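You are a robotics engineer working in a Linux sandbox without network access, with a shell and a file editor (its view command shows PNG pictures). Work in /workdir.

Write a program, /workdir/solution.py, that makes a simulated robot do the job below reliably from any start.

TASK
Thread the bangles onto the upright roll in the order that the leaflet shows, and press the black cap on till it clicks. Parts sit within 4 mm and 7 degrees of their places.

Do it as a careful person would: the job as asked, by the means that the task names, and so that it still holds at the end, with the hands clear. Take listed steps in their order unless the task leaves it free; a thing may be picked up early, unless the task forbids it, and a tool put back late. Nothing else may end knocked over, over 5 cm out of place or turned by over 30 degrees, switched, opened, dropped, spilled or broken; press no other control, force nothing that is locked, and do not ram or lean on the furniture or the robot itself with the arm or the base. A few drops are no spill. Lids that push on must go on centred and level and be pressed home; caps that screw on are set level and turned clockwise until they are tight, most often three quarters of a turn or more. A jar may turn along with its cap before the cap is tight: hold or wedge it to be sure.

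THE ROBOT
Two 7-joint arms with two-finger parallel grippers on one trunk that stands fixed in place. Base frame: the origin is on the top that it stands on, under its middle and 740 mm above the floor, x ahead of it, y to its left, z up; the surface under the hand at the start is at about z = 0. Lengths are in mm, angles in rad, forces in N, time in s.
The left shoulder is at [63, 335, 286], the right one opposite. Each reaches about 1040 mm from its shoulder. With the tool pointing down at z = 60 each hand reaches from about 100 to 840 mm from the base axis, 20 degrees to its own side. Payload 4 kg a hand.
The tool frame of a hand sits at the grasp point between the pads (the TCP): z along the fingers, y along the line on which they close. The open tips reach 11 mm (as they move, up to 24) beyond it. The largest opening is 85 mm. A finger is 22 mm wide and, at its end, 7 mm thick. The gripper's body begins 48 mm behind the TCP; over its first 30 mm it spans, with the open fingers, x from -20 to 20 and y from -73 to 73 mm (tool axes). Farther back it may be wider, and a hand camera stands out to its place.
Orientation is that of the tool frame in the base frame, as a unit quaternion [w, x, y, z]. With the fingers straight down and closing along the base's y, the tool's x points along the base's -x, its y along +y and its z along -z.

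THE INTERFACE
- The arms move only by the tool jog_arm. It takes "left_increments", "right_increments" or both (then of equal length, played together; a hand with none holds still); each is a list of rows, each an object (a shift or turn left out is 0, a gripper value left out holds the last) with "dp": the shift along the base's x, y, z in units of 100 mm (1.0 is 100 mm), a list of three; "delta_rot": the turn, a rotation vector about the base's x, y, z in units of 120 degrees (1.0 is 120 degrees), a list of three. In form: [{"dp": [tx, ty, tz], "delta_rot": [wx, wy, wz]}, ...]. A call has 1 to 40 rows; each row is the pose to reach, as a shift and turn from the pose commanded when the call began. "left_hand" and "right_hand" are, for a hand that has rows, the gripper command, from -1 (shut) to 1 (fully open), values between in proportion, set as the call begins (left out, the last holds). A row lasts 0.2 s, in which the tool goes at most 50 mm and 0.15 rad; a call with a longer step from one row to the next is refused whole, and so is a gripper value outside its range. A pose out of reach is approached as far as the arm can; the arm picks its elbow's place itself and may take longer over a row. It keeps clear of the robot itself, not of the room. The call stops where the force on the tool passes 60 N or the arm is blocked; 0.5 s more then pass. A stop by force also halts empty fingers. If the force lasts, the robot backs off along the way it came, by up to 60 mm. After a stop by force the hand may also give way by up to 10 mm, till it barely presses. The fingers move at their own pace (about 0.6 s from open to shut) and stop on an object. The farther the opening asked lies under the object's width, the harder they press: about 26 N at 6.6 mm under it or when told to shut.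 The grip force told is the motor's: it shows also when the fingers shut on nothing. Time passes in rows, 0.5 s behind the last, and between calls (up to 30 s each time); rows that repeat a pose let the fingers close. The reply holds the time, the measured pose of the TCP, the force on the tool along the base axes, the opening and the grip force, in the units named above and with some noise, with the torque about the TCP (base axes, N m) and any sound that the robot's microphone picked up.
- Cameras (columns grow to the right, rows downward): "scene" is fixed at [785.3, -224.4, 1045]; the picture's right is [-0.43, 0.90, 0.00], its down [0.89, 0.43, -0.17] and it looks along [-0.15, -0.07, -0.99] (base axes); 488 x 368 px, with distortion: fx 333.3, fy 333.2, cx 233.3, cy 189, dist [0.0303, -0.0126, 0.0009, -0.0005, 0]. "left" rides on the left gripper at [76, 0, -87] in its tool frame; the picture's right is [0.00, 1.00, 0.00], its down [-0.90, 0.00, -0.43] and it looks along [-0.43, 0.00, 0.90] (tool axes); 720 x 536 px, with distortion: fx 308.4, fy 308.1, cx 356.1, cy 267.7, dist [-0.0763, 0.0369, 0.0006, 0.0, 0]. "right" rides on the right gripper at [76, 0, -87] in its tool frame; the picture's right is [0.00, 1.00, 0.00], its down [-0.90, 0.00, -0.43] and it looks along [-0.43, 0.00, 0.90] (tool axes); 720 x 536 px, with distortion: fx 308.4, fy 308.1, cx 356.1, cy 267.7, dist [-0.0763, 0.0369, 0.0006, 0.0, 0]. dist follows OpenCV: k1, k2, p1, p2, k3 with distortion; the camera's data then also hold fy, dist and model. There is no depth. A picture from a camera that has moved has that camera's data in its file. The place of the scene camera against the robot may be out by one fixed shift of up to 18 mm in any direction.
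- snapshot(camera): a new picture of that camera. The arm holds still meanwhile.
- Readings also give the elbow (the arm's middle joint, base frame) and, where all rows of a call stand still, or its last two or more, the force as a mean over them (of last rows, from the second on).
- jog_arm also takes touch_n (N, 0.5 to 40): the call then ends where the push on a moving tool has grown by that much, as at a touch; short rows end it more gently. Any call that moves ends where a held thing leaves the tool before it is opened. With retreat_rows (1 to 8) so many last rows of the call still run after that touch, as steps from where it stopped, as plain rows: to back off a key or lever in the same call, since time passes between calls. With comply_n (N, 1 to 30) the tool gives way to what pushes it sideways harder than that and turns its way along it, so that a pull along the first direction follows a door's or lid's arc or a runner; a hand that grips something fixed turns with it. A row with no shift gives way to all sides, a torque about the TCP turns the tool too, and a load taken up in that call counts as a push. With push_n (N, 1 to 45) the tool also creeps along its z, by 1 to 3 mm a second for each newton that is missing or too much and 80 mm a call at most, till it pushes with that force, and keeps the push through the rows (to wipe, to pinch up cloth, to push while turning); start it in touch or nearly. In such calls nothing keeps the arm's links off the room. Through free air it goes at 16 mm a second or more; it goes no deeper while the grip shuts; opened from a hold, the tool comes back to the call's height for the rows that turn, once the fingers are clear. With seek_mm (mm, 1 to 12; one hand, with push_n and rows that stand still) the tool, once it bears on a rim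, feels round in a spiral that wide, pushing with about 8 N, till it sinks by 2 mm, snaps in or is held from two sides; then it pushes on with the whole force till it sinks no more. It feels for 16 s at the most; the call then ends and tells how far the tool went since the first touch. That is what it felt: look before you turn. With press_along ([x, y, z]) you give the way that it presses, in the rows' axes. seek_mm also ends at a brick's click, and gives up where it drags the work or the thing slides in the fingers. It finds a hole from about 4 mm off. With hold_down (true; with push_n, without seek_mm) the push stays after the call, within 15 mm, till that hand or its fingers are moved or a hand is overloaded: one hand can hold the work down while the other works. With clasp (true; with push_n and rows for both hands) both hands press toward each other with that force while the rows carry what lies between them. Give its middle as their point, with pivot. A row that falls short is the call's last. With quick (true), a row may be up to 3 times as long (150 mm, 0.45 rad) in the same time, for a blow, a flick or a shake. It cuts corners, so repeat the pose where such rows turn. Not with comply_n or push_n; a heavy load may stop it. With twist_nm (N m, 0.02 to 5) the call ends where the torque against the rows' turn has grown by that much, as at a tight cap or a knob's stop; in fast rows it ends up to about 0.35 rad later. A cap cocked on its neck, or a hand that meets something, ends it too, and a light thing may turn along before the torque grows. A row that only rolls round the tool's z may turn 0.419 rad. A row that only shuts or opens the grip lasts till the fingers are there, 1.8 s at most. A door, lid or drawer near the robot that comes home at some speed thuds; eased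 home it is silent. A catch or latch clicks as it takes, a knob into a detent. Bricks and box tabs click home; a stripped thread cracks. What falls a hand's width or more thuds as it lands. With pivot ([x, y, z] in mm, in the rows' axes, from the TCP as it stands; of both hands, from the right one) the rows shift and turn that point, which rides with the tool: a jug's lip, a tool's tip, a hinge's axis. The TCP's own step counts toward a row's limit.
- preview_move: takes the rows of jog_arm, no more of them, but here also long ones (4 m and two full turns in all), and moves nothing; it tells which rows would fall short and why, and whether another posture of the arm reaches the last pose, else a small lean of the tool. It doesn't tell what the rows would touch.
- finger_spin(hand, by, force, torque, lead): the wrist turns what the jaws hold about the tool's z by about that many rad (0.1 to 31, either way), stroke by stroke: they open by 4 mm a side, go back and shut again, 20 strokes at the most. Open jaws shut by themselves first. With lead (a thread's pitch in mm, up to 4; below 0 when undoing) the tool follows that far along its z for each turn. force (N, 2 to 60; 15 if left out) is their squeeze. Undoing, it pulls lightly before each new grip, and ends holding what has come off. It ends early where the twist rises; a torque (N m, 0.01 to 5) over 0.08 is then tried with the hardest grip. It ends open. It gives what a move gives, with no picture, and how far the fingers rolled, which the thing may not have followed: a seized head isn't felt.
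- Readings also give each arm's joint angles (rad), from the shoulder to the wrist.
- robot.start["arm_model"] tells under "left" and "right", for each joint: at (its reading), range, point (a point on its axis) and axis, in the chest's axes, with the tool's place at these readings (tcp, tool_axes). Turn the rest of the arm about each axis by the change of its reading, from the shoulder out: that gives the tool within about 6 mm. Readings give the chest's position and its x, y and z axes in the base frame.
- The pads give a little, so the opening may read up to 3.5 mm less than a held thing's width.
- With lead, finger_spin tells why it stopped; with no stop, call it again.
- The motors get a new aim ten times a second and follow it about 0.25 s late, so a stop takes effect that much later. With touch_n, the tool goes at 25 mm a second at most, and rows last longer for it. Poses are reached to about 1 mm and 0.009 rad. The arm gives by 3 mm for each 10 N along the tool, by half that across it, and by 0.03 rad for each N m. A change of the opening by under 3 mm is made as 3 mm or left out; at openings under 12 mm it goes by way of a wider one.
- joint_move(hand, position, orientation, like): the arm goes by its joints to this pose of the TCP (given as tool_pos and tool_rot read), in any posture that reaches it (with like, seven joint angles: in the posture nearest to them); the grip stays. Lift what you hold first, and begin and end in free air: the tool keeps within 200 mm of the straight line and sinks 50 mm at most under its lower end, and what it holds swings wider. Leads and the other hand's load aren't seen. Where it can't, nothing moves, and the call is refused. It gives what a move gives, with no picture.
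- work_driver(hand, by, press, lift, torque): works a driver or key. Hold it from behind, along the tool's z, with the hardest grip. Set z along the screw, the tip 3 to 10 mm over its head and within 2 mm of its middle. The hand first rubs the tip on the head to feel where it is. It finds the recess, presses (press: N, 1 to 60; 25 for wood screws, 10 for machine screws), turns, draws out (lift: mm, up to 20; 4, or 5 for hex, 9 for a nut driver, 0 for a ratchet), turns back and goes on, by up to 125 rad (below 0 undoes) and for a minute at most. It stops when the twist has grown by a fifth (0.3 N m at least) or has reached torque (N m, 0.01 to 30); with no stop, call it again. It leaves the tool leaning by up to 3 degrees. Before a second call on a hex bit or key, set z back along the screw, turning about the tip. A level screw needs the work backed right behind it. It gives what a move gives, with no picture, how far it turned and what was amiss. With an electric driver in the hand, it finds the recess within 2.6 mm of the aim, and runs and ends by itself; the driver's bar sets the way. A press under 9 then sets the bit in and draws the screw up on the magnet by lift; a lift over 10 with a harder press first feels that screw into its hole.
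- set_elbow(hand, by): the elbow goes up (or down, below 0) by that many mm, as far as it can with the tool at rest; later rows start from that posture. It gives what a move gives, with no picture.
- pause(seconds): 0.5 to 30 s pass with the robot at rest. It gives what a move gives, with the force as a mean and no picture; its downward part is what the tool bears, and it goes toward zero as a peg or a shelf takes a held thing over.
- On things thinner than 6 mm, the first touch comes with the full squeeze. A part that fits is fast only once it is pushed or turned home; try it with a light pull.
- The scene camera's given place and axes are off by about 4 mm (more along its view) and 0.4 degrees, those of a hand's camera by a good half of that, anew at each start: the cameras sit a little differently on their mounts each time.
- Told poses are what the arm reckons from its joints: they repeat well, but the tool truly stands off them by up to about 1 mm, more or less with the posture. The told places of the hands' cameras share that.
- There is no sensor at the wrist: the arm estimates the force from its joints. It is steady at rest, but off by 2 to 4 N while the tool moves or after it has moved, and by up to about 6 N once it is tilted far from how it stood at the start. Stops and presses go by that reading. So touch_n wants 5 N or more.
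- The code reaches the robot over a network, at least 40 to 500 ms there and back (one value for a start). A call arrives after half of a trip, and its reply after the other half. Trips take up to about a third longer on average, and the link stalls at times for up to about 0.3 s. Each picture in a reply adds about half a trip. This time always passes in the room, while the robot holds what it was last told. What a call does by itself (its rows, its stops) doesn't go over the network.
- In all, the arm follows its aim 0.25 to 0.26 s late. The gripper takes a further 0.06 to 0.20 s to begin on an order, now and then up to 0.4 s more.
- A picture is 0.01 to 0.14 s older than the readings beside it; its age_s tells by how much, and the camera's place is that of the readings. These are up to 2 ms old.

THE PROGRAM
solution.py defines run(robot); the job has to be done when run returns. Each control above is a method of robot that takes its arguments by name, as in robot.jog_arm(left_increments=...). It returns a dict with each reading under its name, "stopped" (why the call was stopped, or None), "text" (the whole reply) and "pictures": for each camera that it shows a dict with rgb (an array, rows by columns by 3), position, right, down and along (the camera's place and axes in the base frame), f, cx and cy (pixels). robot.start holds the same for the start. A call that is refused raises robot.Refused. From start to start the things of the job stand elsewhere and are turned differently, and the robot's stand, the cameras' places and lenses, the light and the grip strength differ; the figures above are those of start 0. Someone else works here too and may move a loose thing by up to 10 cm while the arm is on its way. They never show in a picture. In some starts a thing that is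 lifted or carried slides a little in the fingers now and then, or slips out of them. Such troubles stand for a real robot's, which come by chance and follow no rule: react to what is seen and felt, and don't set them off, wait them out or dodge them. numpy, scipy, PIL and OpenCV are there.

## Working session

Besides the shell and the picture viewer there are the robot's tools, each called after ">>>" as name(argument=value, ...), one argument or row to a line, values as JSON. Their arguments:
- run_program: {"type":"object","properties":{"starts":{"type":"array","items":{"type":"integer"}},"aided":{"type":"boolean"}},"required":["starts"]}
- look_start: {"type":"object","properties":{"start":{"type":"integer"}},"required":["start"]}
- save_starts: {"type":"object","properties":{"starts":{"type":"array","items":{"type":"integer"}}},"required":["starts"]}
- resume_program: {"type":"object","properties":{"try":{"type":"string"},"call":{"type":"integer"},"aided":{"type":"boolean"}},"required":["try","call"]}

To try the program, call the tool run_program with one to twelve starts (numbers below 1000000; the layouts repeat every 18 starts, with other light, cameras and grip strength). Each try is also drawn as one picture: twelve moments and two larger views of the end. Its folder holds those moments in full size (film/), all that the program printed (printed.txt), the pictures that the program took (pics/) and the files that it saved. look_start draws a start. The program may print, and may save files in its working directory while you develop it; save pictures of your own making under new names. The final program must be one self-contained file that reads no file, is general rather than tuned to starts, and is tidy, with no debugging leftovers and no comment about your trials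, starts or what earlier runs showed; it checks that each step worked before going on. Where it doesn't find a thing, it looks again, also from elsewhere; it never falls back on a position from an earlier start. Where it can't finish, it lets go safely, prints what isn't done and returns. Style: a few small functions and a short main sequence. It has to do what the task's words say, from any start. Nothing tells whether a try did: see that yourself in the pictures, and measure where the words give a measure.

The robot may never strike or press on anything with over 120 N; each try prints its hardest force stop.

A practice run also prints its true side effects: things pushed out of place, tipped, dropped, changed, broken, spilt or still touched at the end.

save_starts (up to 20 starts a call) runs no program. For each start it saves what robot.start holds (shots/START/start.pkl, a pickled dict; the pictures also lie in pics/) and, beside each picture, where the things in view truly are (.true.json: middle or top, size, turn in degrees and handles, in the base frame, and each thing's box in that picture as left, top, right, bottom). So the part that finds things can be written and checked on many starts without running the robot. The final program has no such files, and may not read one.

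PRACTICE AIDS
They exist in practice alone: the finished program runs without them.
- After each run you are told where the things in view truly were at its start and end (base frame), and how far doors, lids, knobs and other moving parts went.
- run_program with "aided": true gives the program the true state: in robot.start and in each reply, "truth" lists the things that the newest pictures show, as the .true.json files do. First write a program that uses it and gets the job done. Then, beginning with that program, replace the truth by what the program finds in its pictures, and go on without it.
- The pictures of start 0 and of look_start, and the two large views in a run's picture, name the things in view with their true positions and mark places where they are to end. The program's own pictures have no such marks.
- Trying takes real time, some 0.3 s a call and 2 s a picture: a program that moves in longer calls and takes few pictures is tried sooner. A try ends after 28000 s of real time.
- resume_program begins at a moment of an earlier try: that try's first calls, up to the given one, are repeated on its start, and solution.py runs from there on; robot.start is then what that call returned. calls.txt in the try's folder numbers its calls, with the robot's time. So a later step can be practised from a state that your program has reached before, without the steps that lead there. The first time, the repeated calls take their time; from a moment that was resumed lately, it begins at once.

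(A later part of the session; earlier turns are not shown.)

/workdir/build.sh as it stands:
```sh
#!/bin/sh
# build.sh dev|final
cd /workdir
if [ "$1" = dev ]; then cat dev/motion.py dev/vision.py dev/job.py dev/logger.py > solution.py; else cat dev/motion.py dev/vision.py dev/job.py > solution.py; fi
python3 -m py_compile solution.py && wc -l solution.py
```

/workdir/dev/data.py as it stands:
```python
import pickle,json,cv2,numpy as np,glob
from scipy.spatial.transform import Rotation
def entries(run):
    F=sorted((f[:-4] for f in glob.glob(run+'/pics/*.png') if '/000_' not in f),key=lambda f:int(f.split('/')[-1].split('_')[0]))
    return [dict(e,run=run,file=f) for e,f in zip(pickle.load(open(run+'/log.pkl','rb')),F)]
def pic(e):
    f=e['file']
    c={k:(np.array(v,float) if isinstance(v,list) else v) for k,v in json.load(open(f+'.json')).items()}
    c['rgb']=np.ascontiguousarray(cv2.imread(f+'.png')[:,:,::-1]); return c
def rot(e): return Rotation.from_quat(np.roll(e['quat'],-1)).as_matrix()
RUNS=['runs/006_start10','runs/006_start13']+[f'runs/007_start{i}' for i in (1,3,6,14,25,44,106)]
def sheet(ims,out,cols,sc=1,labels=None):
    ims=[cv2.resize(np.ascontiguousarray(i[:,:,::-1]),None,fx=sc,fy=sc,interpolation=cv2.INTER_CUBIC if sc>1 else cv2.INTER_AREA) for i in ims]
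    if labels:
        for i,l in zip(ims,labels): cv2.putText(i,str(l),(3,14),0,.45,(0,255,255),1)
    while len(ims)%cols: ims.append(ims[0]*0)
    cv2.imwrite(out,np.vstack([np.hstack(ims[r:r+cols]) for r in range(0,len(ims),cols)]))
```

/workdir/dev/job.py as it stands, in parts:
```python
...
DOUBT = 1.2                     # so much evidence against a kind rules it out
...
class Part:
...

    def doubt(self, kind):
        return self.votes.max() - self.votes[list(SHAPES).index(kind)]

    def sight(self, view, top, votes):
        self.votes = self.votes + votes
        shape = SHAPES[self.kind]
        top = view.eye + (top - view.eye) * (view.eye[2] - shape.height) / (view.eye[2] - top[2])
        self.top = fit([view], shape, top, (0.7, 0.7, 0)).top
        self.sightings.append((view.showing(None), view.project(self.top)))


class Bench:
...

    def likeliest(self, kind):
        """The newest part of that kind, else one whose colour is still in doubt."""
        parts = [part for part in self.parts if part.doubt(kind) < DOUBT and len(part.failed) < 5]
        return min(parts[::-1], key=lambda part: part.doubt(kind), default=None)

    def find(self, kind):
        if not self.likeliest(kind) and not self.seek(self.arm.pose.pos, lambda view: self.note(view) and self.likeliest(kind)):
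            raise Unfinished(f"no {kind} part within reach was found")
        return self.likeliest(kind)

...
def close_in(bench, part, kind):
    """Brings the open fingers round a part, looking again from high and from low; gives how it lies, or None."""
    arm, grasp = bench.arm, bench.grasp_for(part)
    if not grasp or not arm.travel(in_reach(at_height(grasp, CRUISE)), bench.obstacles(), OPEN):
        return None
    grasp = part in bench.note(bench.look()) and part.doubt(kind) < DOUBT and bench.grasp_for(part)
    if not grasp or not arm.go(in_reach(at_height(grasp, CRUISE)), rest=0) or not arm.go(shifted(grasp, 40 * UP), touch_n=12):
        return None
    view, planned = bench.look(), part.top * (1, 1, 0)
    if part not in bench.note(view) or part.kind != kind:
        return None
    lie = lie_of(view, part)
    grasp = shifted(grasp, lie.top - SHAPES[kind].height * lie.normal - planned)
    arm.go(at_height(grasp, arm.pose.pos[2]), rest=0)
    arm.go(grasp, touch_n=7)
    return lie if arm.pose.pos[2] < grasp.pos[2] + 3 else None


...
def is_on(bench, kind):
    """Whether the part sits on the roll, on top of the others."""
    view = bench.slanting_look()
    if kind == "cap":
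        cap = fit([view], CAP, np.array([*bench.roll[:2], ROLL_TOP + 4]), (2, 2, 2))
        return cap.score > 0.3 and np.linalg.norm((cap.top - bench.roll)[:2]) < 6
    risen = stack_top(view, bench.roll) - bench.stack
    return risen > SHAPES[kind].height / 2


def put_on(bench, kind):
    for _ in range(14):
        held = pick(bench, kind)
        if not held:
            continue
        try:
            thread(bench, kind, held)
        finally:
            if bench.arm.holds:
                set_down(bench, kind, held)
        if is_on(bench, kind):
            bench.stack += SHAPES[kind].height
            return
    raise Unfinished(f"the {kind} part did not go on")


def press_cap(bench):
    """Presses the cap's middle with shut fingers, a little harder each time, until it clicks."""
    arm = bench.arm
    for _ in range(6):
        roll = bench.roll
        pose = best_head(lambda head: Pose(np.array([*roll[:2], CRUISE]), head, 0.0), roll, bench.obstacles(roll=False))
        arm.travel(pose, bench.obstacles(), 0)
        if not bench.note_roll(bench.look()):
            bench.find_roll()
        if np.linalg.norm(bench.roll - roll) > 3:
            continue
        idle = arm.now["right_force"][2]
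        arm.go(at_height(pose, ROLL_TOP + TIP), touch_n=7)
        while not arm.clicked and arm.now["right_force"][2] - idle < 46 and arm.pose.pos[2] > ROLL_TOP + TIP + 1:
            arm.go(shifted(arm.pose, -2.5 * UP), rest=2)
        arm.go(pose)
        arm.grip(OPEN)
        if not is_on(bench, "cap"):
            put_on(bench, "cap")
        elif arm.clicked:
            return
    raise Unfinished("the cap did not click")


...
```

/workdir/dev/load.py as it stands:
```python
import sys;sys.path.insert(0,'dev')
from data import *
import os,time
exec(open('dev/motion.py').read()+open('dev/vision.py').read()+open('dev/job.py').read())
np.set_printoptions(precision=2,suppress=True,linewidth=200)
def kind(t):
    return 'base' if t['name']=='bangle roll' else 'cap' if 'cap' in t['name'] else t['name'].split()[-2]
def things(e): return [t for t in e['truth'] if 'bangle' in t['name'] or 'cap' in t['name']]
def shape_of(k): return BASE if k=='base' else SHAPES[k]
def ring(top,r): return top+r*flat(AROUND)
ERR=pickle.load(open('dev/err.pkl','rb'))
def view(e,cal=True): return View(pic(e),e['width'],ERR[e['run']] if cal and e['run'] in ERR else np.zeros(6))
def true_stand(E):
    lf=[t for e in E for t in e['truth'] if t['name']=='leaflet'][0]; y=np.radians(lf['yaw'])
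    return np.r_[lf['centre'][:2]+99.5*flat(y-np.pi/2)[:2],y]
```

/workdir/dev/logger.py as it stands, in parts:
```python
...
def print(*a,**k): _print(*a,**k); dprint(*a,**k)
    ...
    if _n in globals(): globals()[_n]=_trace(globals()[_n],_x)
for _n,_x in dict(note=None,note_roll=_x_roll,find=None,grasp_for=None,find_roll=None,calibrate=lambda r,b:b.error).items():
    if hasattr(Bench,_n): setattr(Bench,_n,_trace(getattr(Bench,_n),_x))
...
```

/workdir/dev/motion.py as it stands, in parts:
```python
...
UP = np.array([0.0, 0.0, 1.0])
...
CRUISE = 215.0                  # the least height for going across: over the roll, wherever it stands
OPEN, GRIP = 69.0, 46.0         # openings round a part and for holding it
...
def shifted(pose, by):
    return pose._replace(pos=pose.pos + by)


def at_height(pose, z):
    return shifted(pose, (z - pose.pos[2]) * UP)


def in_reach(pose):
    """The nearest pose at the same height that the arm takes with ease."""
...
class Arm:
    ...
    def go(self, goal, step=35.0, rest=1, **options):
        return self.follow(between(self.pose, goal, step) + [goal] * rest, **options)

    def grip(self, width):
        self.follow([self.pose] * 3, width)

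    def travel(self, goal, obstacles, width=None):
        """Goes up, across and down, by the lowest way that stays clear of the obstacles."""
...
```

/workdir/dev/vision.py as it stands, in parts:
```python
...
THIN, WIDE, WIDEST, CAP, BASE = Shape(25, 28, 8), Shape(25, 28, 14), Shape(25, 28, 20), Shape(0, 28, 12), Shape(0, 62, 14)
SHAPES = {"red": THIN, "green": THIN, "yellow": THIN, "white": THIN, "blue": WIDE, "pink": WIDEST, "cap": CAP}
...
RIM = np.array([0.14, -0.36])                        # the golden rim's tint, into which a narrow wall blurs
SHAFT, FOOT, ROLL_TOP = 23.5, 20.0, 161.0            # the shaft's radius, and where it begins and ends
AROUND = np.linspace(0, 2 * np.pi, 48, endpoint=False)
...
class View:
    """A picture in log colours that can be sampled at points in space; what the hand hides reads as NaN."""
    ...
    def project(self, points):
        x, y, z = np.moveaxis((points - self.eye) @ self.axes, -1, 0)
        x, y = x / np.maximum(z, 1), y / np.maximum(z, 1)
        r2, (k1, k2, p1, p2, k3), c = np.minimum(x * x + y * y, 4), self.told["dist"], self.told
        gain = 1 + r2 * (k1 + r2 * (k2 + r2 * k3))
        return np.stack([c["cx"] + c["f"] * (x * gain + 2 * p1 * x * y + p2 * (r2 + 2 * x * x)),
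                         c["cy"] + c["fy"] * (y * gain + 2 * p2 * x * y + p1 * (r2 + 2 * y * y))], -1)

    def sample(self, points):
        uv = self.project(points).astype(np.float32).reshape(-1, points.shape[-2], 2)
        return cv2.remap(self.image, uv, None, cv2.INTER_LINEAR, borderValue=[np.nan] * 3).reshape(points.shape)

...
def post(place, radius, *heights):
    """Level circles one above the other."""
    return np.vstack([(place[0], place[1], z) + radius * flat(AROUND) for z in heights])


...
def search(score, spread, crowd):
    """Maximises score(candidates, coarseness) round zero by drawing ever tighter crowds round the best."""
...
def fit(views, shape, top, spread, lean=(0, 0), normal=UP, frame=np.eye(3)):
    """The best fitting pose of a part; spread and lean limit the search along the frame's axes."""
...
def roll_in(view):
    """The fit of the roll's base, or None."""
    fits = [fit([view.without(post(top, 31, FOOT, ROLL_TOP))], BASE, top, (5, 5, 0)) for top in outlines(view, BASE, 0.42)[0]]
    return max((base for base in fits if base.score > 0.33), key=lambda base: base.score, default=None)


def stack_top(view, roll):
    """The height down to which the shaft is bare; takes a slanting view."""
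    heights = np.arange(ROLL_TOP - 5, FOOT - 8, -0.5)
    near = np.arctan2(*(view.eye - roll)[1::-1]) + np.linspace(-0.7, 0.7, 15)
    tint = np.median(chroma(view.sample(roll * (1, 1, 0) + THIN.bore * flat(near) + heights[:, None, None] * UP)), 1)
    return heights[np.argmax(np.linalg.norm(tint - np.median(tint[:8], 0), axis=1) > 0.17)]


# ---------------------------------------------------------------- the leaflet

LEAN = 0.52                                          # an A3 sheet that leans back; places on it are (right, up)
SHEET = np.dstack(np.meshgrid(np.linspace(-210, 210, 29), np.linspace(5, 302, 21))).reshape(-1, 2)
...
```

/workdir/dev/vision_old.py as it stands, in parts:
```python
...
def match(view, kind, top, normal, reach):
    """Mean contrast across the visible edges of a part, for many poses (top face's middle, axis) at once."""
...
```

```bash
cd /workdir; f=runs/008_start0/dev.txt; head -75 $f | cut -c1-220; echo ...; grep -n '=====' $f | tr '\n' ' '; sed -n '/===== cap/,$p' $f | head -70 | cut -c1-200
```

```text
  #1 jog_a t3.0 [ 397.9 -484.4  389.8] F [ 0.6  1.2 -1.2] w 85.3
  #2 jog_a t6.0 [ 500.3 -369.9  390.3] F [ 0.4  1.1 -0.2] w 85.3
  #3 joint t15.3 [ 499.7 -369.7  390.2] F [ 0.4  0.4 -1.3] w 85.3
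  #4 jog_a t16.9 [ 500.1 -370.3  329.4] F [ 0.   1.7 -1.1] w 85.3
  #5 PIC 1 survey run run
  #6 jog_a t19.6 [ 399.7 -249.6  330.5] F [-0.4  0.1 -0.9] w 85.3
  #7 PIC 2 survey run run
  #8 jog_a t22.1 [ 560.9 -200.4  329.9] F [-0.6  0.7 -1.2] w 85.3
  #9 PIC 3 survey run run
  #10 jog_a t25.4 [ 719.3 -379.7  330.1] F [ 0.4  1.4 -1.1] w 85.3
  #11 PIC 4 survey run run
  #12 jog_a t28.7 [ 640.3 -520.2  330.2] F [-0.2  1.7  0.1] w 85.3
  #13 PIC 5 survey run run
  #14 jog_a t31.4 [ 519.4 -400.5  330. ] F [ 0.7  1.3 -0.1] w 85.3
  #15 PIC 6 survey run run
find_leaflet -> (array([ 445.3, -573. ,    2.3]), np.float64(0.4539797535081994)) 
note_roll -> True roll [ 579.3 -409. ] err [-0.7 -2. ]
note -> [red[ 675. -715.]m1.9 white[ 504. -181.]m0.1 red[ 556. -109.]m0.1 red[ 683. -541.]m0.7 yellow[ 665. -320.]m0.0 blue[ 631. -611.]m2.0 pink[ 438. -288.]m0.3 cap[ 540. -561.]m9.0 yellow[ 429. -467.]m0.4 blue[ 365. -
note_roll -> True roll [ 578.6 -407.3] err [-1.4 -0.3]
note -> [blue[ 630. -607.]m4.2 blue[ 504. -182.]m0.0 red[ 729. -466.]m1.8 green[ 664. -318.]m1.3 pink[ 437. -286.]m0.6 cap[ 539. -560.]m18.0 yellow[ 428. -466.]m1.0 white[ 363. -377.]m0.0] 
note_roll -> True roll [ 582.8 -406.3] err [2.8 0.7]
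note -> [blue[ 507. -181.]m0.2 green[ 859. -439.]m1.3 red[ 558. -105.]m0.1 green[ 666. -317.]m1.6 pink[ 440. -284.]m1.2 white[ 771. -371.]m0.4 yellow[ 431. -465.]m1.5] 
note_roll -> True roll [ 582.7 -408.8] err [ 2.7 -1.8]
note -> [white[ 773. -375.]m0.4 green[ 668. -320.]m1.7 green[ 861. -443.]m1.4 red[ 734. -468.]m1.8 yellow[ 753. -632.]m0.9 red[ 687. -542.]m0.6 white[1135.   46.]m0.7] 
note_roll -> True roll [ 580.4 -409.9] err [ 0.4 -2.9]
note -> [yellow[ 750. -634.]m0.8 blue[ 632. -614.]m4.3 red[ 684. -544.]m0.6 green[ 857. -445.]m1.5 red[ 731. -470.]m1.8 green[ 666. -324.]m2.1 red[ 676. -718.]m2.2 white[ 769. -377.]m0.7 pink[ 439. -291.]m3.1 cap[ 541. -
note_roll -> True roll [ 579.5 -406.9] err [-0.5  0.1]
note -> [blue[ 505. -187.]m1.3 pink[ 437. -288.]m3.1 red[ 682. -541.]m0.9 green[ 855. -442.]m2.8 red[ 729. -467.]m2.2 yellow[ 428. -467.]m1.5 green[ 663. -321.]m2.5 red[ 555. -110.]m0.4 white[ 364. -378.]m0.1 white[ 767.
calibrate -> None [ 0.4  0.9 -4.8 -2.1 -2.5  0.8]
  #16 jog_a t46.3 [ 496.  -551.6  299.5] F [-0.3  0.8 -0.8] w 85.3
  #17 PIC 7 read_leaflet run run
  #18 jog_a t48.5 [ 401.7 -456.1  299.3] F [ 0.6  0.9 -0.2] w 85.3
  #19 PIC 8 read_leaflet run run
  #20 jog_a t51.3 [ 509.5 -650.6  250.2] F [-0.5  0.6 -0.7] w 85.3
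  #21 PIC 9 read_leaflet run run
  #22 jog_a t53.4 [ 426.7 -563.7  251.2] F [-1.   0.2 -0.2] w 85.3
  #23 PIC 10 read_leaflet run run
  #24 jog_a t55.5 [ 344.  -476.5  249.4] F [-1.3 -0.5  1.3] w 85.3
  #25 PIC 11 read_leaflet run run
read_leaflet -> [blue red green yellow white red pink red white yellow green red blue cap] 
===== blue
find -> blue[ 632. -614.]m4.3 
grasp_for -> Pose([ 631.7 -614.2   21.5] h-26 t0) 
  #26 jog_a t59.8 [ 631.3 -614.1  215.2] F [-0.4 -0.2 -1.3] w 69.2
  #27 PIC 12 close_in pick put_on
note_roll -> True roll [ 578.3 -410.3] err [-1.7 -3.3]
note -> [green[ 859. -444.]m5.0 yellow[ 750. -635.]m0.4 red[ 731. -469.]m3.4 blue[ 631. -614.]m4.7 red[ 684. -543.]m0.8 red[ 675. -719.]m2.7 green[ 666. -321.]m4.4 yellow[ 428. -469.]m3.3 white[ 770. -376.]m2.1 cap[ 540.
grasp_for -> Pose([ 631.  -613.9   21.5] h-26 t0) 
  #28 jog_a t62.0 [ 631.2 -614.1  215.4] F [-0.3 -0.3 -1. ] w 69.2
  #29 jog_a t68.9 [ 630.9 -613.6   60.6] F [0.8 1.2 1.3] w 69.2
  #30 PIC 13 close_in pick put_on
note_roll -> False roll [ 578.3 -410.3] err [-1.7 -3.3]
note -> [red[ 675. -718.]m5.2 red[ 683. -544.]m2.0 blue[ 631. -614.]m7.6 yellow[ 750. -635.]m1.2 cap[ 540. -564.]m54.0] 
lie_of -> Fit([ 631.  -614.2   14. ] n[  0.   0. 100.] s0.38) err [ 0.  -1.2] z 7.0 tilt 0
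  #31 jog_a t70.8 [ 631.4 -614.8   61. ] F [ 0.6  1.4 -0.7] w 69.2
  #32 jog_a t73.2 [ 630.8 -614.    21. ] F [ 0.6  0.4 -0.6] w 69.2
  #33 jog_a t74.3 [ 630.9 -614.    21.3] F [ 0.4  0.5 -0.3] w 55.6
pick -> Fit([0.2 0.1 7.3] n[  -0.3   -0.3 -100. ] s0.38) 
  #34 jog_a t77.9 [ 577.7 -410.1  212.3] F [ 1.   0.9 -0.9] w 55.6
  #35 PIC 14 thread put_on run
in_hand -> Fit([-1.4  0.6  9.9] n[   2.5   -0.  -100. ] s0.50) true mid [-0.7 -0.1 14.3] tilt 0 err [-0.9  0.7  2.6]
note_roll -> True roll [ 579.  -407.9] err [-1.  -0.9]
  #36 jog_a t79.3 [ 580.  -407.1  193.5] F [ 1.1  1.3 -1.8] w 55.6
  #37 jog_a t83.1 [ 581.  -407.1  118.3] F [0.7 1.6 2.6] w 55.6
  #38 PIC 15 lower thread put_on
note_roll -> True roll [ 579.  -407.9] err [-1.  -0.9]
lower -> True 
  #39 jog_a t84.5 [ 580.7 -407.5  117.5] F [ 1.8  0.5 -0.6] w 69.7
  #40 jog_a t85.9 [ 581.2 -408.   214.9] F [-0.4  0.4 -1.5] w 69.7
  #41 jog_a t88.5 [ 637.7 -454.1  214.2] F [-0.8 -0.4 -2.5] w 69.7
  #42 PIC 16 slanting_look is_on put_on
note_roll -> True roll [ 580.  -407.7] err [-0.  -0.7]
note -> [red[ 731. -468.]m3.2 green[ 666. -319.]m6.0 yellow[ 428. -468.]m5.6 white[ 771. -374.]m3.1 red[ 685. -543.]m2.2 cap[ 540. -563.]m63.0] 
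note_roll -> True roll [ 580.  -407.7] err [-0.  -0.7]
stack_top -> 33.0 
...
41:===== blue 78:===== red 115:===== green 152:===== yellow 189:===== white 226:===== red 263:===== pink 300:===== red 337:===== white 399:===== yellow 436:===== green 473:===== red 510:===== blue 547:===== cap 601:===== cap ===== cap
find -> cap[ 540. -563.]m216.0 
grasp_for -> Pose([ 540.3 -562.9   21.5] h-25 t0) 
  #257 jog_a t479.2 [ 539.6 -562.1  214.6] F [ 1.3  0.6 -1.1] w 69.2
  #258 PIC 77 close_in pick put_on
note_roll -> True roll [ 579.2 -408.3] err [-0.8 -1.3]
note -> [cap[ 539. -563.]m225.0] 
grasp_for -> Pose([ 539.3 -563.3   21.5] h-26 t0) 
  #259 jog_a t480.7 [ 539.6 -563.5  215.3] F [1.2 1.8 0.5] w 69.2
  #260 jog_a t487.6 [ 539.6 -563.9   61.4] F [ 1.   1.2 -2.4] w 69.2
  #261 PIC 78 close_in pick put_on
note_roll -> False roll [ 579.2 -408.3] err [-0.8 -1.3]
note -> [cap[ 539. -563.]m234.0] 
lie_of -> Fit([ 538.2 -563.4   12. ] n[  0.   0. 100.] s0.37) err [-0.8 -0.4] z 7.0 tilt 0
  #262 jog_a t489.1 [ 538.  -563.4   61.7] F [ 1.1  0.5 -1. ] w 69.2
  #263 jog_a t491.4 [ 538.  -563.2   21.1] F [ 0.3  1.1 -1.2] w 69.2
  #264 jog_a t493.0 [ 538.  -563.    21.2] F [ 1.5  0.4 -0.8] w 55.6
pick -> Fit([0.3 0.2 9.2] n[   0.5    0.5 -100. ] s0.37) 
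  #265 jog_a t496.2 [ 579.2 -407.5  212.1] F [ 1.4  0.7 -1.3] w 55.6
  #266 PIC 79 thread put_on run
in_hand -> Fit([0.7 1.1 9.7] n[   0.9    1.9 -100. ] s0.56) true mid [ 0.8  0.5 14.1] tilt 1 err [-0.2  0.5  2.6]
note_roll -> True roll [ 579. -408.] err [-1. -1.]
  #267 jog_a t497.5 [ 578.5 -407.5  190.7] F [-0.1  1.1 -0.8] w 55.6
  #268 jog_a t499.0 [ 578.4 -406.9  173.6] F [1.  0.4 1. ] w 55.6
  #269 PIC 80 lower thread put_on
note_roll -> True roll [ 578.9 -408. ] err [-1.1 -1. ]
lower -> True 
  #270 jog_a t500.6 [ 578.2 -406.9  173.2] F [ 1.7  0.5 -1.7] w 68.9
  #271 jog_a t501.8 [ 578.  -406.9  215.1] F [ 0.4  0.5 -1.6] w 68.9
  #272 jog_a t504.3 [ 637.9 -454.1  214.4] F [-1.6  1.8 -3.2] w 68.9
  #273 PIC 81 slanting_look is_on put_on
note_roll -> True roll [ 579.9 -407.9] err [-0.1 -0.9]
note -> [] 
note_roll -> True roll [ 579.9 -407.9] err [-0.1 -0.9]
is_on -> True 
put_on -> None 
  #274 jog_a t507.4 [ 579.5 -407.6  215.8] F [ 0.8  0.4 -0.9] w 0.0
  #275 PIC 82 press_cap run run
note_roll -> True roll [ 579.  -408.2] err [-1.  -1.2]
  #276 jog_a t509.7 [ 580.8 -407.7  189.3] F [0.  1.8 0.5] w 0.0 !! stopped in row 1 (right hand): the force on the tool changed by as much as was asked; the commanded pose now lies on the row's lin
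  #277 jog_a t510.9 [ 580.7 -407.7  189.3] F [0.1 2.1 4.7] w 0.0
  #278 jog_a t512.0 [ 580.9 -407.7  189.2] F [-1.9  1.9  8. ] w 0.0
  #279 jog_a t513.2 [ 580.9 -407.9  189.2] F [-1.2  1.4 10.3] w 0.0
  #280 jog_a t514.4 [ 580.9 -407.7  189.1] F [-1.8  1.9 15.9] w 0.0
  #281 jog_a t515.6 [ 580.9 -407.9  189. ] F [-2.4  1.7 18.5] w 0.0
  #282 jog_a t516.7 [ 580.4 -407.4  188. ] F [-4.5  2.7 23.2] w 0.0 !! heard: snap
  #283 jog_a t517.7 [ 579.4 -408.9  200.9] F [-0.1  0.4 -1.4] w 0.0
  #284 jog_a t518.9 [ 579.4 -408.8  200.9] F [-0.4  0.5 -1.2] w 68.9
  #285 jog_a t521.5 [ 638.5 -454.2  214.9] F [ 1.6 -0.4 -1.8] w 68.9
  #286 PIC 83 slanting_look is_on press_cap
note_roll -> True roll [ 580.1 -407.7] err [ 0.1 -0.7]
note -> [] 
note_roll -> True roll [ 580.1 -407.7] err [ 0.1 -0.7]
is_on -> False 
===== cap
  #287 jog_a t524.6 [ 638.4 -454.2  290.4] F [ 1.6  0.6 -1.7] w 68.9
  #288 PIC 84 seek find pick
note_roll -> True roll [ 579.9 -407.9] err [-0.1 -0.9]
note -> [] 
  #289 jog_a t528.1 [ 640.5 -520.1  329.9] F [ 1.   1.8 -0.8] w 68.9
  #290 PIC 85 seek find pick
note_roll -> True roll [ 580.  -407.6] err [ 0.  -0.6]
note -> [] 
  #291 jog_a t531.8 [ 719.6 -380.1  330.2] F [ 1.6  2.  -0.7] w 68.9
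  #292 PIC 86 seek find pick
note_roll -> True roll [ 579.7 -408.8] err [-0.3 -1.8]
note -> [] 
  #293 jog_a t534.5 [ 620.2 -329.8  330. ] F [ 1.5  0.7 -1.8] w 68.9
  #294 PIC 87 seek find pick
note_roll -> True roll [ 579.4 -408.4] err [-0.6 -1.4]
```

View /workdir/runs/008_start0/film.png

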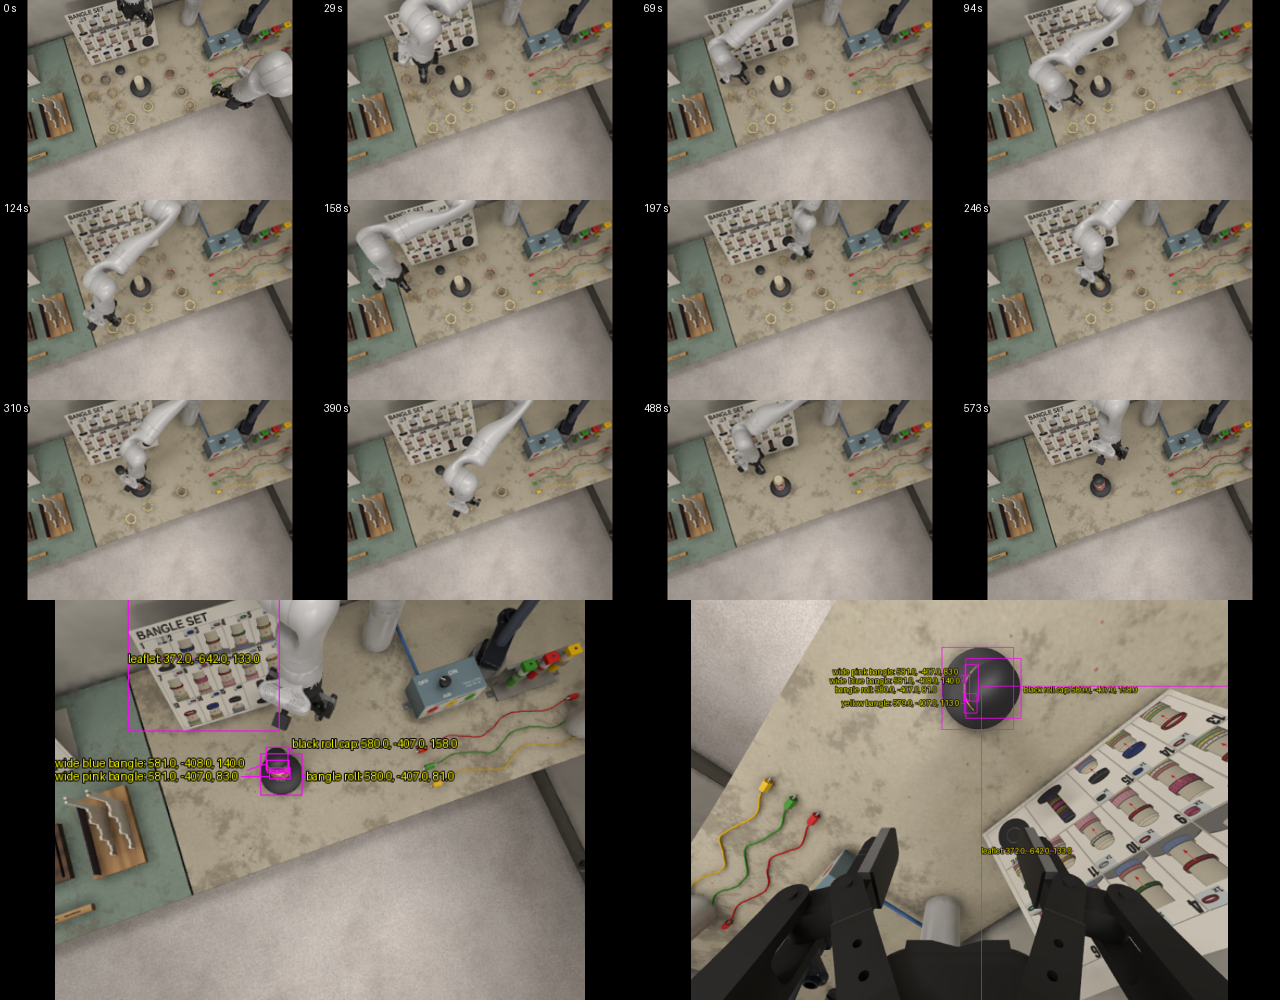

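```bash
cd /workdir; f=runs/008_start0/dev.txt; sed -n 337,398p $f | cut -c1-170 | grep -v '^note ->' | head -40; grep -h 'stack_top' $f | tr '\n' ' '; grep -h '^in_hand\|^lie_of' $f | cut -c1-150; grep -n 'commanded pose' runs/008_start0/* -r | head -2 | cut -c1-400; ls runs/008_start0 runs/008_start0/pics | head -20; python3 - <<'E'
exec(open('dev/load.py').read())
E=entries('runs/008_start0')
sheet([pic(E[i])['rgb'][60:400,150:570] for i in (15,45,80,82)],'v/a.png',2,1.5)
E
```

```text
===== white
find -> white[1135.   46.]m0.7 
grasp_for -> None 
  #162 jog_a t315.9 [ 638.  -453.7  214.8] F [ 1.4  0.7 -3.3] w 68.9
  #163 jog_a t316.8 [ 628.4 -452.2  234.7] F [ 1.1  0.2 -3.4] w 68.9
pick -> None 
find -> white[1135.   46.]m0.7 
grasp_for -> None 
  #164 jog_a t318.1 [ 628.5 -452.1  234.2] F [ 1.3  0.1 -3.2] w 68.9
  #165 jog_a t319.0 [ 618.3 -450.3  254.5] F [-0.8  0.8 -2.8] w 68.9
pick -> None 
find -> white[1135.   46.]m0.7 
grasp_for -> None 
  #166 jog_a t320.3 [ 618.3 -450.3  254.1] F [-1.1  0.7 -2.9] w 68.9
  #167 jog_a t321.2 [ 598.9 -445.8  274.7] F [ 1.4  1.5 -3.4] w 68.9
pick -> None 
find -> white[1135.   46.]m0.7 
grasp_for -> None 
  #168 jog_a t322.5 [ 599.  -445.9  274.2] F [ 1.2  1.2 -3.5] w 68.9
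  #169 jog_a t323.4 [ 589.  -443.9  295.2] F [ 1.   0.5 -2. ] w 68.9
pick -> None 
find -> white[1135.   46.]m0.7 
grasp_for -> None 
  #170 jog_a t324.7 [ 589.  -444.   294.8] F [ 1.3  0.3 -2.3] w 68.9
  #171 jog_a t325.6 [ 569.9 -440.   314.6] F [ 0.1  1.  -2.7] w 68.9
pick -> None 
find -> white[ 771. -375.]m14.4 
grasp_for -> Pose([ 771.3 -374.6   22. ] h-3 t3) 
  #172 jog_a t328.5 [ 741.3 -372.9  215.3] F [-0.6  1.6 -1.5] w 68.9
  #173 PIC 52 close_in pick put_on
note_roll -> True roll [ 579.8 -408.7] err [-0.2 -1.7]
grasp_for -> Pose([ 771.3 -373.9   22. ] h-3 t3) 
  #174 jog_a t330.2 [ 740.9 -371.8  214.7] F [-0.1  1.3 -1. ] w 68.9
  #175 jog_a t337.2 [ 771.4 -374.3   62.1] F [ 0.2  1.2 -0.6] w 68.9
  #176 PIC 53 close_in pick put_on
note_roll -> False roll [ 579.8 -408.7] err [-0.2 -1.7]
lie_of -> Fit([ 770.9 -374.4    8. ] n[  0.   0. 100.] s0.33) err [-0.1 -1.4] z 4.0 tilt 0
  #177 jog_a t338.8 [ 771.4 -374.4   62.2] F [ 0.1  1.3 -0.6] w 68.9
  #178 jog_a t341.2 [ 770.9 -374.9   21.8] F [ 0.2  1.6 -0.3] w 68.9
  #179 jog_a t342.7 [ 771.  -374.9   22. ] F [0.7 1.3 0.3] w 55.6
stack_top -> 33.0  stack_top -> 41.5  stack_top -> 49.5  stack_top -> 57.5  stack_top -> 66.0  stack_top -> 73.0  stack_top -> 92.0  stack_top -> 100.0  stack_top -> 108.0  stack_top -> 117.0  stack_top -> 124.0  stack_top -> 132.0  stack_top -> 145.0  lie_of -> Fit([ 631.  -614.2   14. ] n[  0.   0. 100.] s0.38) err [ 0.  -1.2] z 7.0 tilt 0
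in_hand -> Fit([-1.4  0.6  9.9] n[   2.5   -0.  -100. ] s0.50) true mid [-0.7 -0.1 14.3] tilt 0 err [-0.9  0.7  2.6]
lie_of -> Fit([ 732.  -468.4    8. ] n[  0.   0. 100.] s0.38) err [-0.  -0.4] z 4.0 tilt 0
in_hand -> Fit([-1.4  1.1 16.4] n[   2.1    0.5 -100. ] s0.46) true mid [-0.4  0.1 18. ] tilt 0 err [-1.2  1.   2.4]
lie_of -> Fit([ 860.2 -442.8    8. ] n[  0.   0. 100.] s0.40) err [ 0.2 -0.8] z 4.0 tilt 0
in_hand -> Fit([-7.8  1.  16.6] n[ 34.9  -0.8 -93.7] s0.45) true mid [-8.1  0.9 17.9] tilt 1 err [-1.1  0.1  2.4]
lie_of -> Fit([ 751.2 -634.6    8. ] n[  0.   0. 100.] s0.38) err [ 0.2 -0.6] z 4.0 tilt 0
in_hand -> Fit([-4.9  0.9 15.7] n[ 16.3   1.1 -98.7] s0.42) true mid [-5.4  0.1 18. ] tilt 0 err [-0.1  0.8  1.6]
lie_of -> Fit([ 362.5 -377.3    8. ] n[  0.   0. 100.] s0.32) err [-0.5 -1.3] z 4.0 tilt 0
in_hand -> Fit([-0.7  0.7 14.1] n[   0.2   -0.3 -100. ] s0.40) true mid [ 0.   0.3 16.6] tilt 0 err [-0.7  0.5  1.5]
lie_of -> Fit([ 684.3 -543.5    8. ] n[  0.   0. 100.] s0.38) err [ 0.3 -0.5] z 4.0 tilt 0
in_hand -> Fit([-1.4  0.9 16.6] n[   2.9    0.7 -100. ] s0.46) true mid [-0.9 -0.  17.9] tilt 0 err [-0.6  0.9  2.7]
lie_of -> Fit([ 435.7 -286.3   20. ] n[  0.   0. 100.] s0.33) err [-0.3 -1.3] z 10.0 tilt 0
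in_hand -> Fit([-0.1  0.9  3.1] n[   2.2    0.6 -100. ] s0.44) true mid [-0.   0.2 10.8] tilt 0 err [-0.3  0.6  2.3]
lie_of -> Fit([ 556.7 -104.3    8. ] n[  0.   0. 100.] s0.38) err [-0.3 -0.3] z 4.0 tilt 0
in_hand -> Fit([-0.7  1.1 15.8] n[  3.5   1.6 -99.9] s0.46) true mid [ 0.3  0.7 17.4] tilt 0 err [-1.2  0.3  2.4]
lie_of -> Fit([ 770.9 -374.4    8. ] n[  0.   0. 100.] s0.33) err [-0.1 -1.4] z 4.0 tilt 0
in_hand -> Fit([-1.6  1.2 15.6] n[  4.9   1.4 -99.9] s0.39) true mid [-1.   0.1 17.8] tilt 0 err [-0.8  1.1  1.8]
lie_of -> Fit([ 426.7 -467.7    8. ] n[  0.   0. 100.] s0.36) err [-0.3 -0.7] z 4.0 tilt 0
in_hand -> Fit([-1.5  0.8 14.8] n[   2.6    0.9 -100. ] s0.44) true mid [-1.1  0.1 17.2] tilt 1 err [-0.5  0.7  1.7]
lie_of -> Fit([ 666.3 -319.2    8. ] n[  0.   0. 100.] s0.36) err [ 0.3 -0.2] z 4.0 tilt 0
in_hand -> Fit([-1.7  0.7 16.9] n[   2.6    0.8 -100. ] s0.45) true mid [-1.4  0.3 19. ] tilt 0 err [-0.5  0.3  1.9]
lie_of -> Fit([ 675.1 -719.1    8. ] n[  0.   0. 100.] s0.39) err [ 0.1 -0.1] z 4.0 tilt 0
in_hand -> Fit([-3.2  1.3 16.5] n[  8.    0.9 -99.7] s0.46) true mid [-2.   0.4 18.4] tilt 0 err [-1.5  0.8  2.1]
lie_of -> Fit([ 505.3 -181.    14. ] n[  0.   0. 100.] s0.40) err [ 0.3 -1. ] z 7.0 tilt 0
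in_hand -> Fit([-0.8  0.8 10. ] n[  3.8   0.1 -99.9] s0.50) true mid [ 0.1  0.4 14.3] tilt 0 err [-1.2  0.4  2.7]
lie_of -> Fit([ 538.2 -563.4   12. ] n[  0.   0. 100.] s0.37) err [-0.8 -0.4] z 7.0 tilt 0
in_hand -> Fit([0.7 1.1 9.7] n[   0.9    1.9 -100. ] s0.56) true mid [ 0.8  0.5 14.1] tilt 1 err [-0.2  0.5  2.6]
runs/008_start0/dev.txt:586:  #276 jog_a t509.7 [ 580.8 -407.7  189.3] F [0.  1.8 0.5] w 0.0 !! stopped in row 1 (right hand): the force on the tool changed by as much as was asked; the commanded pose now lies on the row's lin
runs/008_start0:
calls.txt
dev.txt
film
film.png
log.pkl
pics
printed.txt
solution.py

runs/008_start0/pics:
000_left.json
000_left.png
000_right.json
000_right.png
000_scene.json
000_scene.png
007_right.json
007_right.png
009_right.json
```

View /workdir/v/a.png

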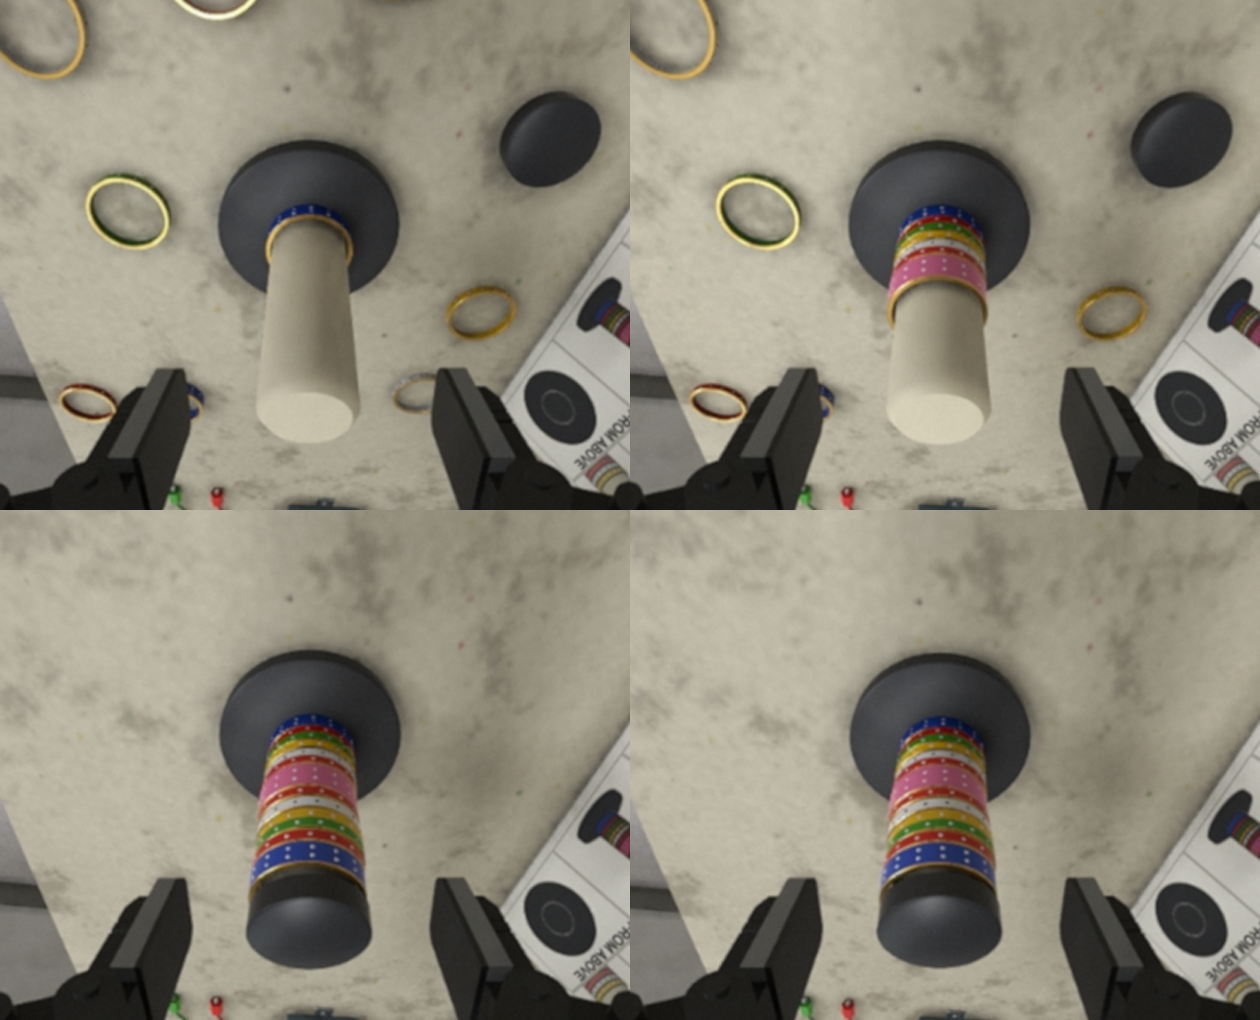

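```bash
cd /workdir; cat > /tmp/c3.py <<'E'
exec(open('dev/load.py').read())
E=entries('runs/008_start0')
for i in (75,80,82):
    e=E[i]; v=View(pic(e),e['width'],e['error']); roll=roll_in(v).top
    print(e['tag'])
    for sp,z in (((2,2,2),4),((2,2,0),3),((2,2,0),5),((1,1,0),4)):
        f=fit([v],CAP,np.r_[roll[:2],ROLL_TOP+z],sp); print('  ',f.top-roll*(1,1,0),round(f.score,2))
    top=np.r_[roll[:2],165]
    print([np.nanmedian(v.sample(post(roll,r,z)).mean(-1)).round(2) for r,z in ((10,165),(20,165),(25,163),(33,163),(40,163),(45,15))])
    for r,z,c in((28,163,(0,255,0)),(28,151,(255,0,0))):
        for p in v.project(post(roll,r,z)): cv2.circle(v.told['rgb'],tuple(p.round().astype(int)),0,c)
    cv2.imwrite(f'/tmp/k{i}.png',cv2.resize(v.told['rgb'][270:390,290:420,::-1],None,fx=4,fy=4))
cv2.imwrite('v/a.png',np.hstack([cv2.imread(f'/tmp/k{i}.png') for i in (75,80,82)]))
E
python3 /tmp/c3.py
```

```text
slanting_look is_on put_on
   [ -0.87   1.01 157.59] 0.15
   [  4.95  -2.82 164.  ] 0.13
   [  6.41  -4.58 166.  ] 0.13
   [  4.39  -3.42 165.  ] 0.09
[np.float32(5.29), np.float32(5.16), np.float32(5.15), np.float32(5.14), np.float32(5.12), np.float32(4.39)]
slanting_look is_on put_on
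   [  3.8   -3.66 166.55] 0.33
   [ -0.07  -0.19 164.  ] 0.37
   [  2.4   -2.64 166.  ] 0.34
   [  1.47  -2.09 165.  ] 0.34
[np.float32(4.19), np.float32(4.29), np.float32(4.29), np.float32(5.15), np.float32(5.15), np.float32(4.42)]
slanting_look is_on press_cap
   [  6.19  -4.63 165.22] 0.36
   [  4.84  -4.1  164.  ] 0.35
   [  6.61  -5.18 166.  ] 0.37
   [  4.18  -3.45 165.  ] 0.35
[np.float32(4.19), np.float32(4.32), np.float32(4.36), np.float32(5.17), np.float32(5.15), np.float32(4.43)]
```

View /workdir/v/a.png

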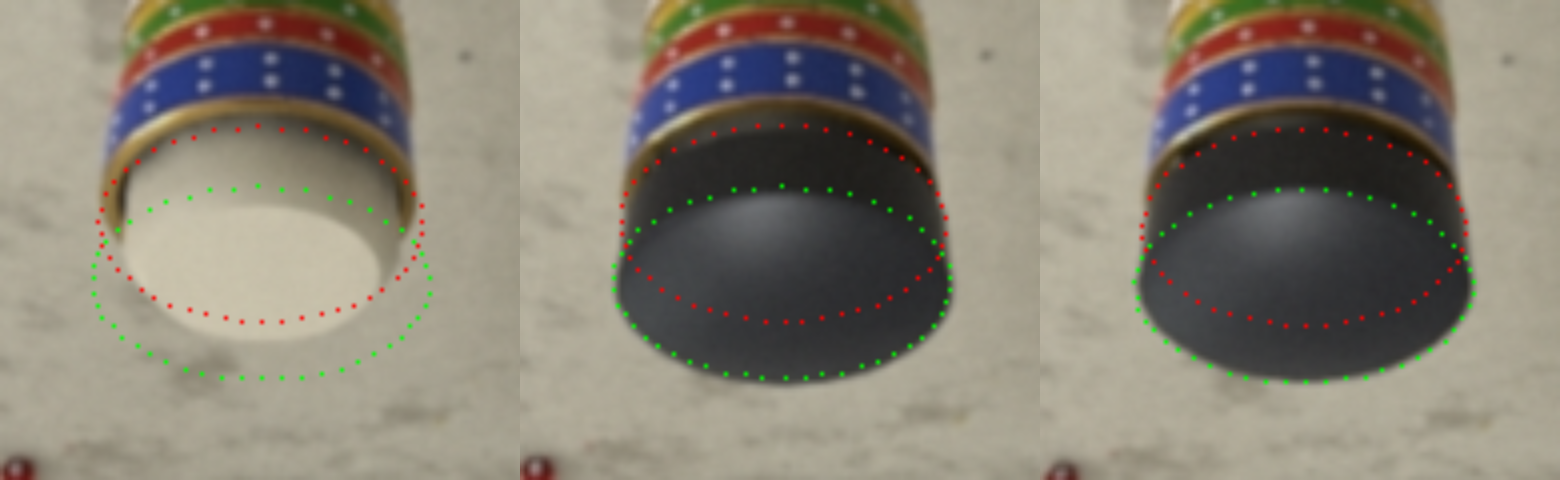

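```bash
cd /workdir; python3 - <<'E'
s=open('dev/vision.py').read()
s=s.replace('''

# ---------------------------------------------------------------- the leaflet''','''

def capped(view, roll):
    """Whether the roll's top is dark like its base, rather than light like the table."""
    top, base, table = (np.nanmedian(view.sample(post(roll, *ring))) for ring in ((15, ROLL_TOP + 3), (52, BASE.height), (70, 0)))
    return top < (base + table) / 2


# ---------------------------------------------------------------- the leaflet''')
s=s.replace("SHAFT, FOOT, ROLL_TOP = 23.5, 20.0, 161.0            # the shaft's radius, and where it begins and ends","FOOT, ROLL_TOP = 20.0, 161.0                         # where the roll's shaft begins and ends")
open('dev/vision.py','w').write(s)
s=open('dev/job.py').read()
a=s.index("    if kind == \"cap\":\n        cap = fit"); b=s.index("def put_on")
s=s[:a]+'''    if kind == "cap":
        return capped(view, bench.roll)
    return stack_top(view, bench.roll) > bench.stack + SHAPES[kind].height / 2


'''+s[b:]
a=s.index("    def doubt(self, kind):"); b=s.index("    def sight(")
s=s[:a]+'''    def doubt(self, kind):
        """By how much the best other kind leads over this one."""
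        votes = dict(zip(SHAPES, self.votes))
        return -votes.pop(kind) + max(votes.values())

'''+s[b:]
a=s.index("    def likeliest("); b=s.index("    def find(")
s=s[:a]+'''    def likeliest(self, kind):
        """The part within reach that is most surely of that kind, if any may be."""
        parts = [part for part in self.parts if part.doubt(kind) < DOUBT and len(part.failed) < 5]
        return next(filter(self.grasp_for, sorted(parts, key=lambda part: part.doubt(kind))), None)

'''+s[b:]
s=s.replace("    if not grasp or not arm.travel(in_reach(at_height(grasp, CRUISE)), bench","    if not arm.travel(in_reach(at_height(grasp, CRUISE)), bench")
s=s.replace("        arm.go(pose)\n        arm.grip(OPEN)\n","        arm.go(shifted(pose, 15 * UP))\n        arm.grip(OPEN)\n")
open('dev/job.py','w').write(s)
s=open('dev/logger.py').read()
s=s.replace("find=None,grasp_for=None,","find=None,")
open('dev/logger.py','w').write(s)
E
./build.sh dev
cat > dev/rep.py <<'E'
import sys,re,glob
for d in sorted(glob.glob(f'runs/{sys.argv[1]}_*'),key=lambda d:int(d.split('start')[1].split('_')[0])):
    L=open(d+'/dev.txt').read().split('\n'); ev=[]; cur=''
    for i,l in enumerate(L):
        if l.startswith('====='): cur=l[6:]
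        m=None
        if '!!' in l:
            t=l.split('!!')[1]
            if 'left the tool' in t: m='SLIP'
            elif 'heard' in t: m=re.search(r'heard: \w+',t)[0][7:]
            elif 'changed by as much' in t: m='touch@'+l.split(']')[0].split()[-1]
            else: m=t[:70]
        elif re.match(r'(pick|in_hand) -> None|(lower|is_on) -> False|set_down|find_roll',l): m=l.split()[0]+'!'
        elif l.startswith(('Not done','Traceback')) or 'Error' in l: m=l[:150]
        if m: ev.append(f'{i+1}:{cur}:{m}')
    print(d[5:],'Done' if any(l.startswith('Done') for l in L) else 'FAIL',' '.join(ev))
E
```

```text
846 solution.py
```

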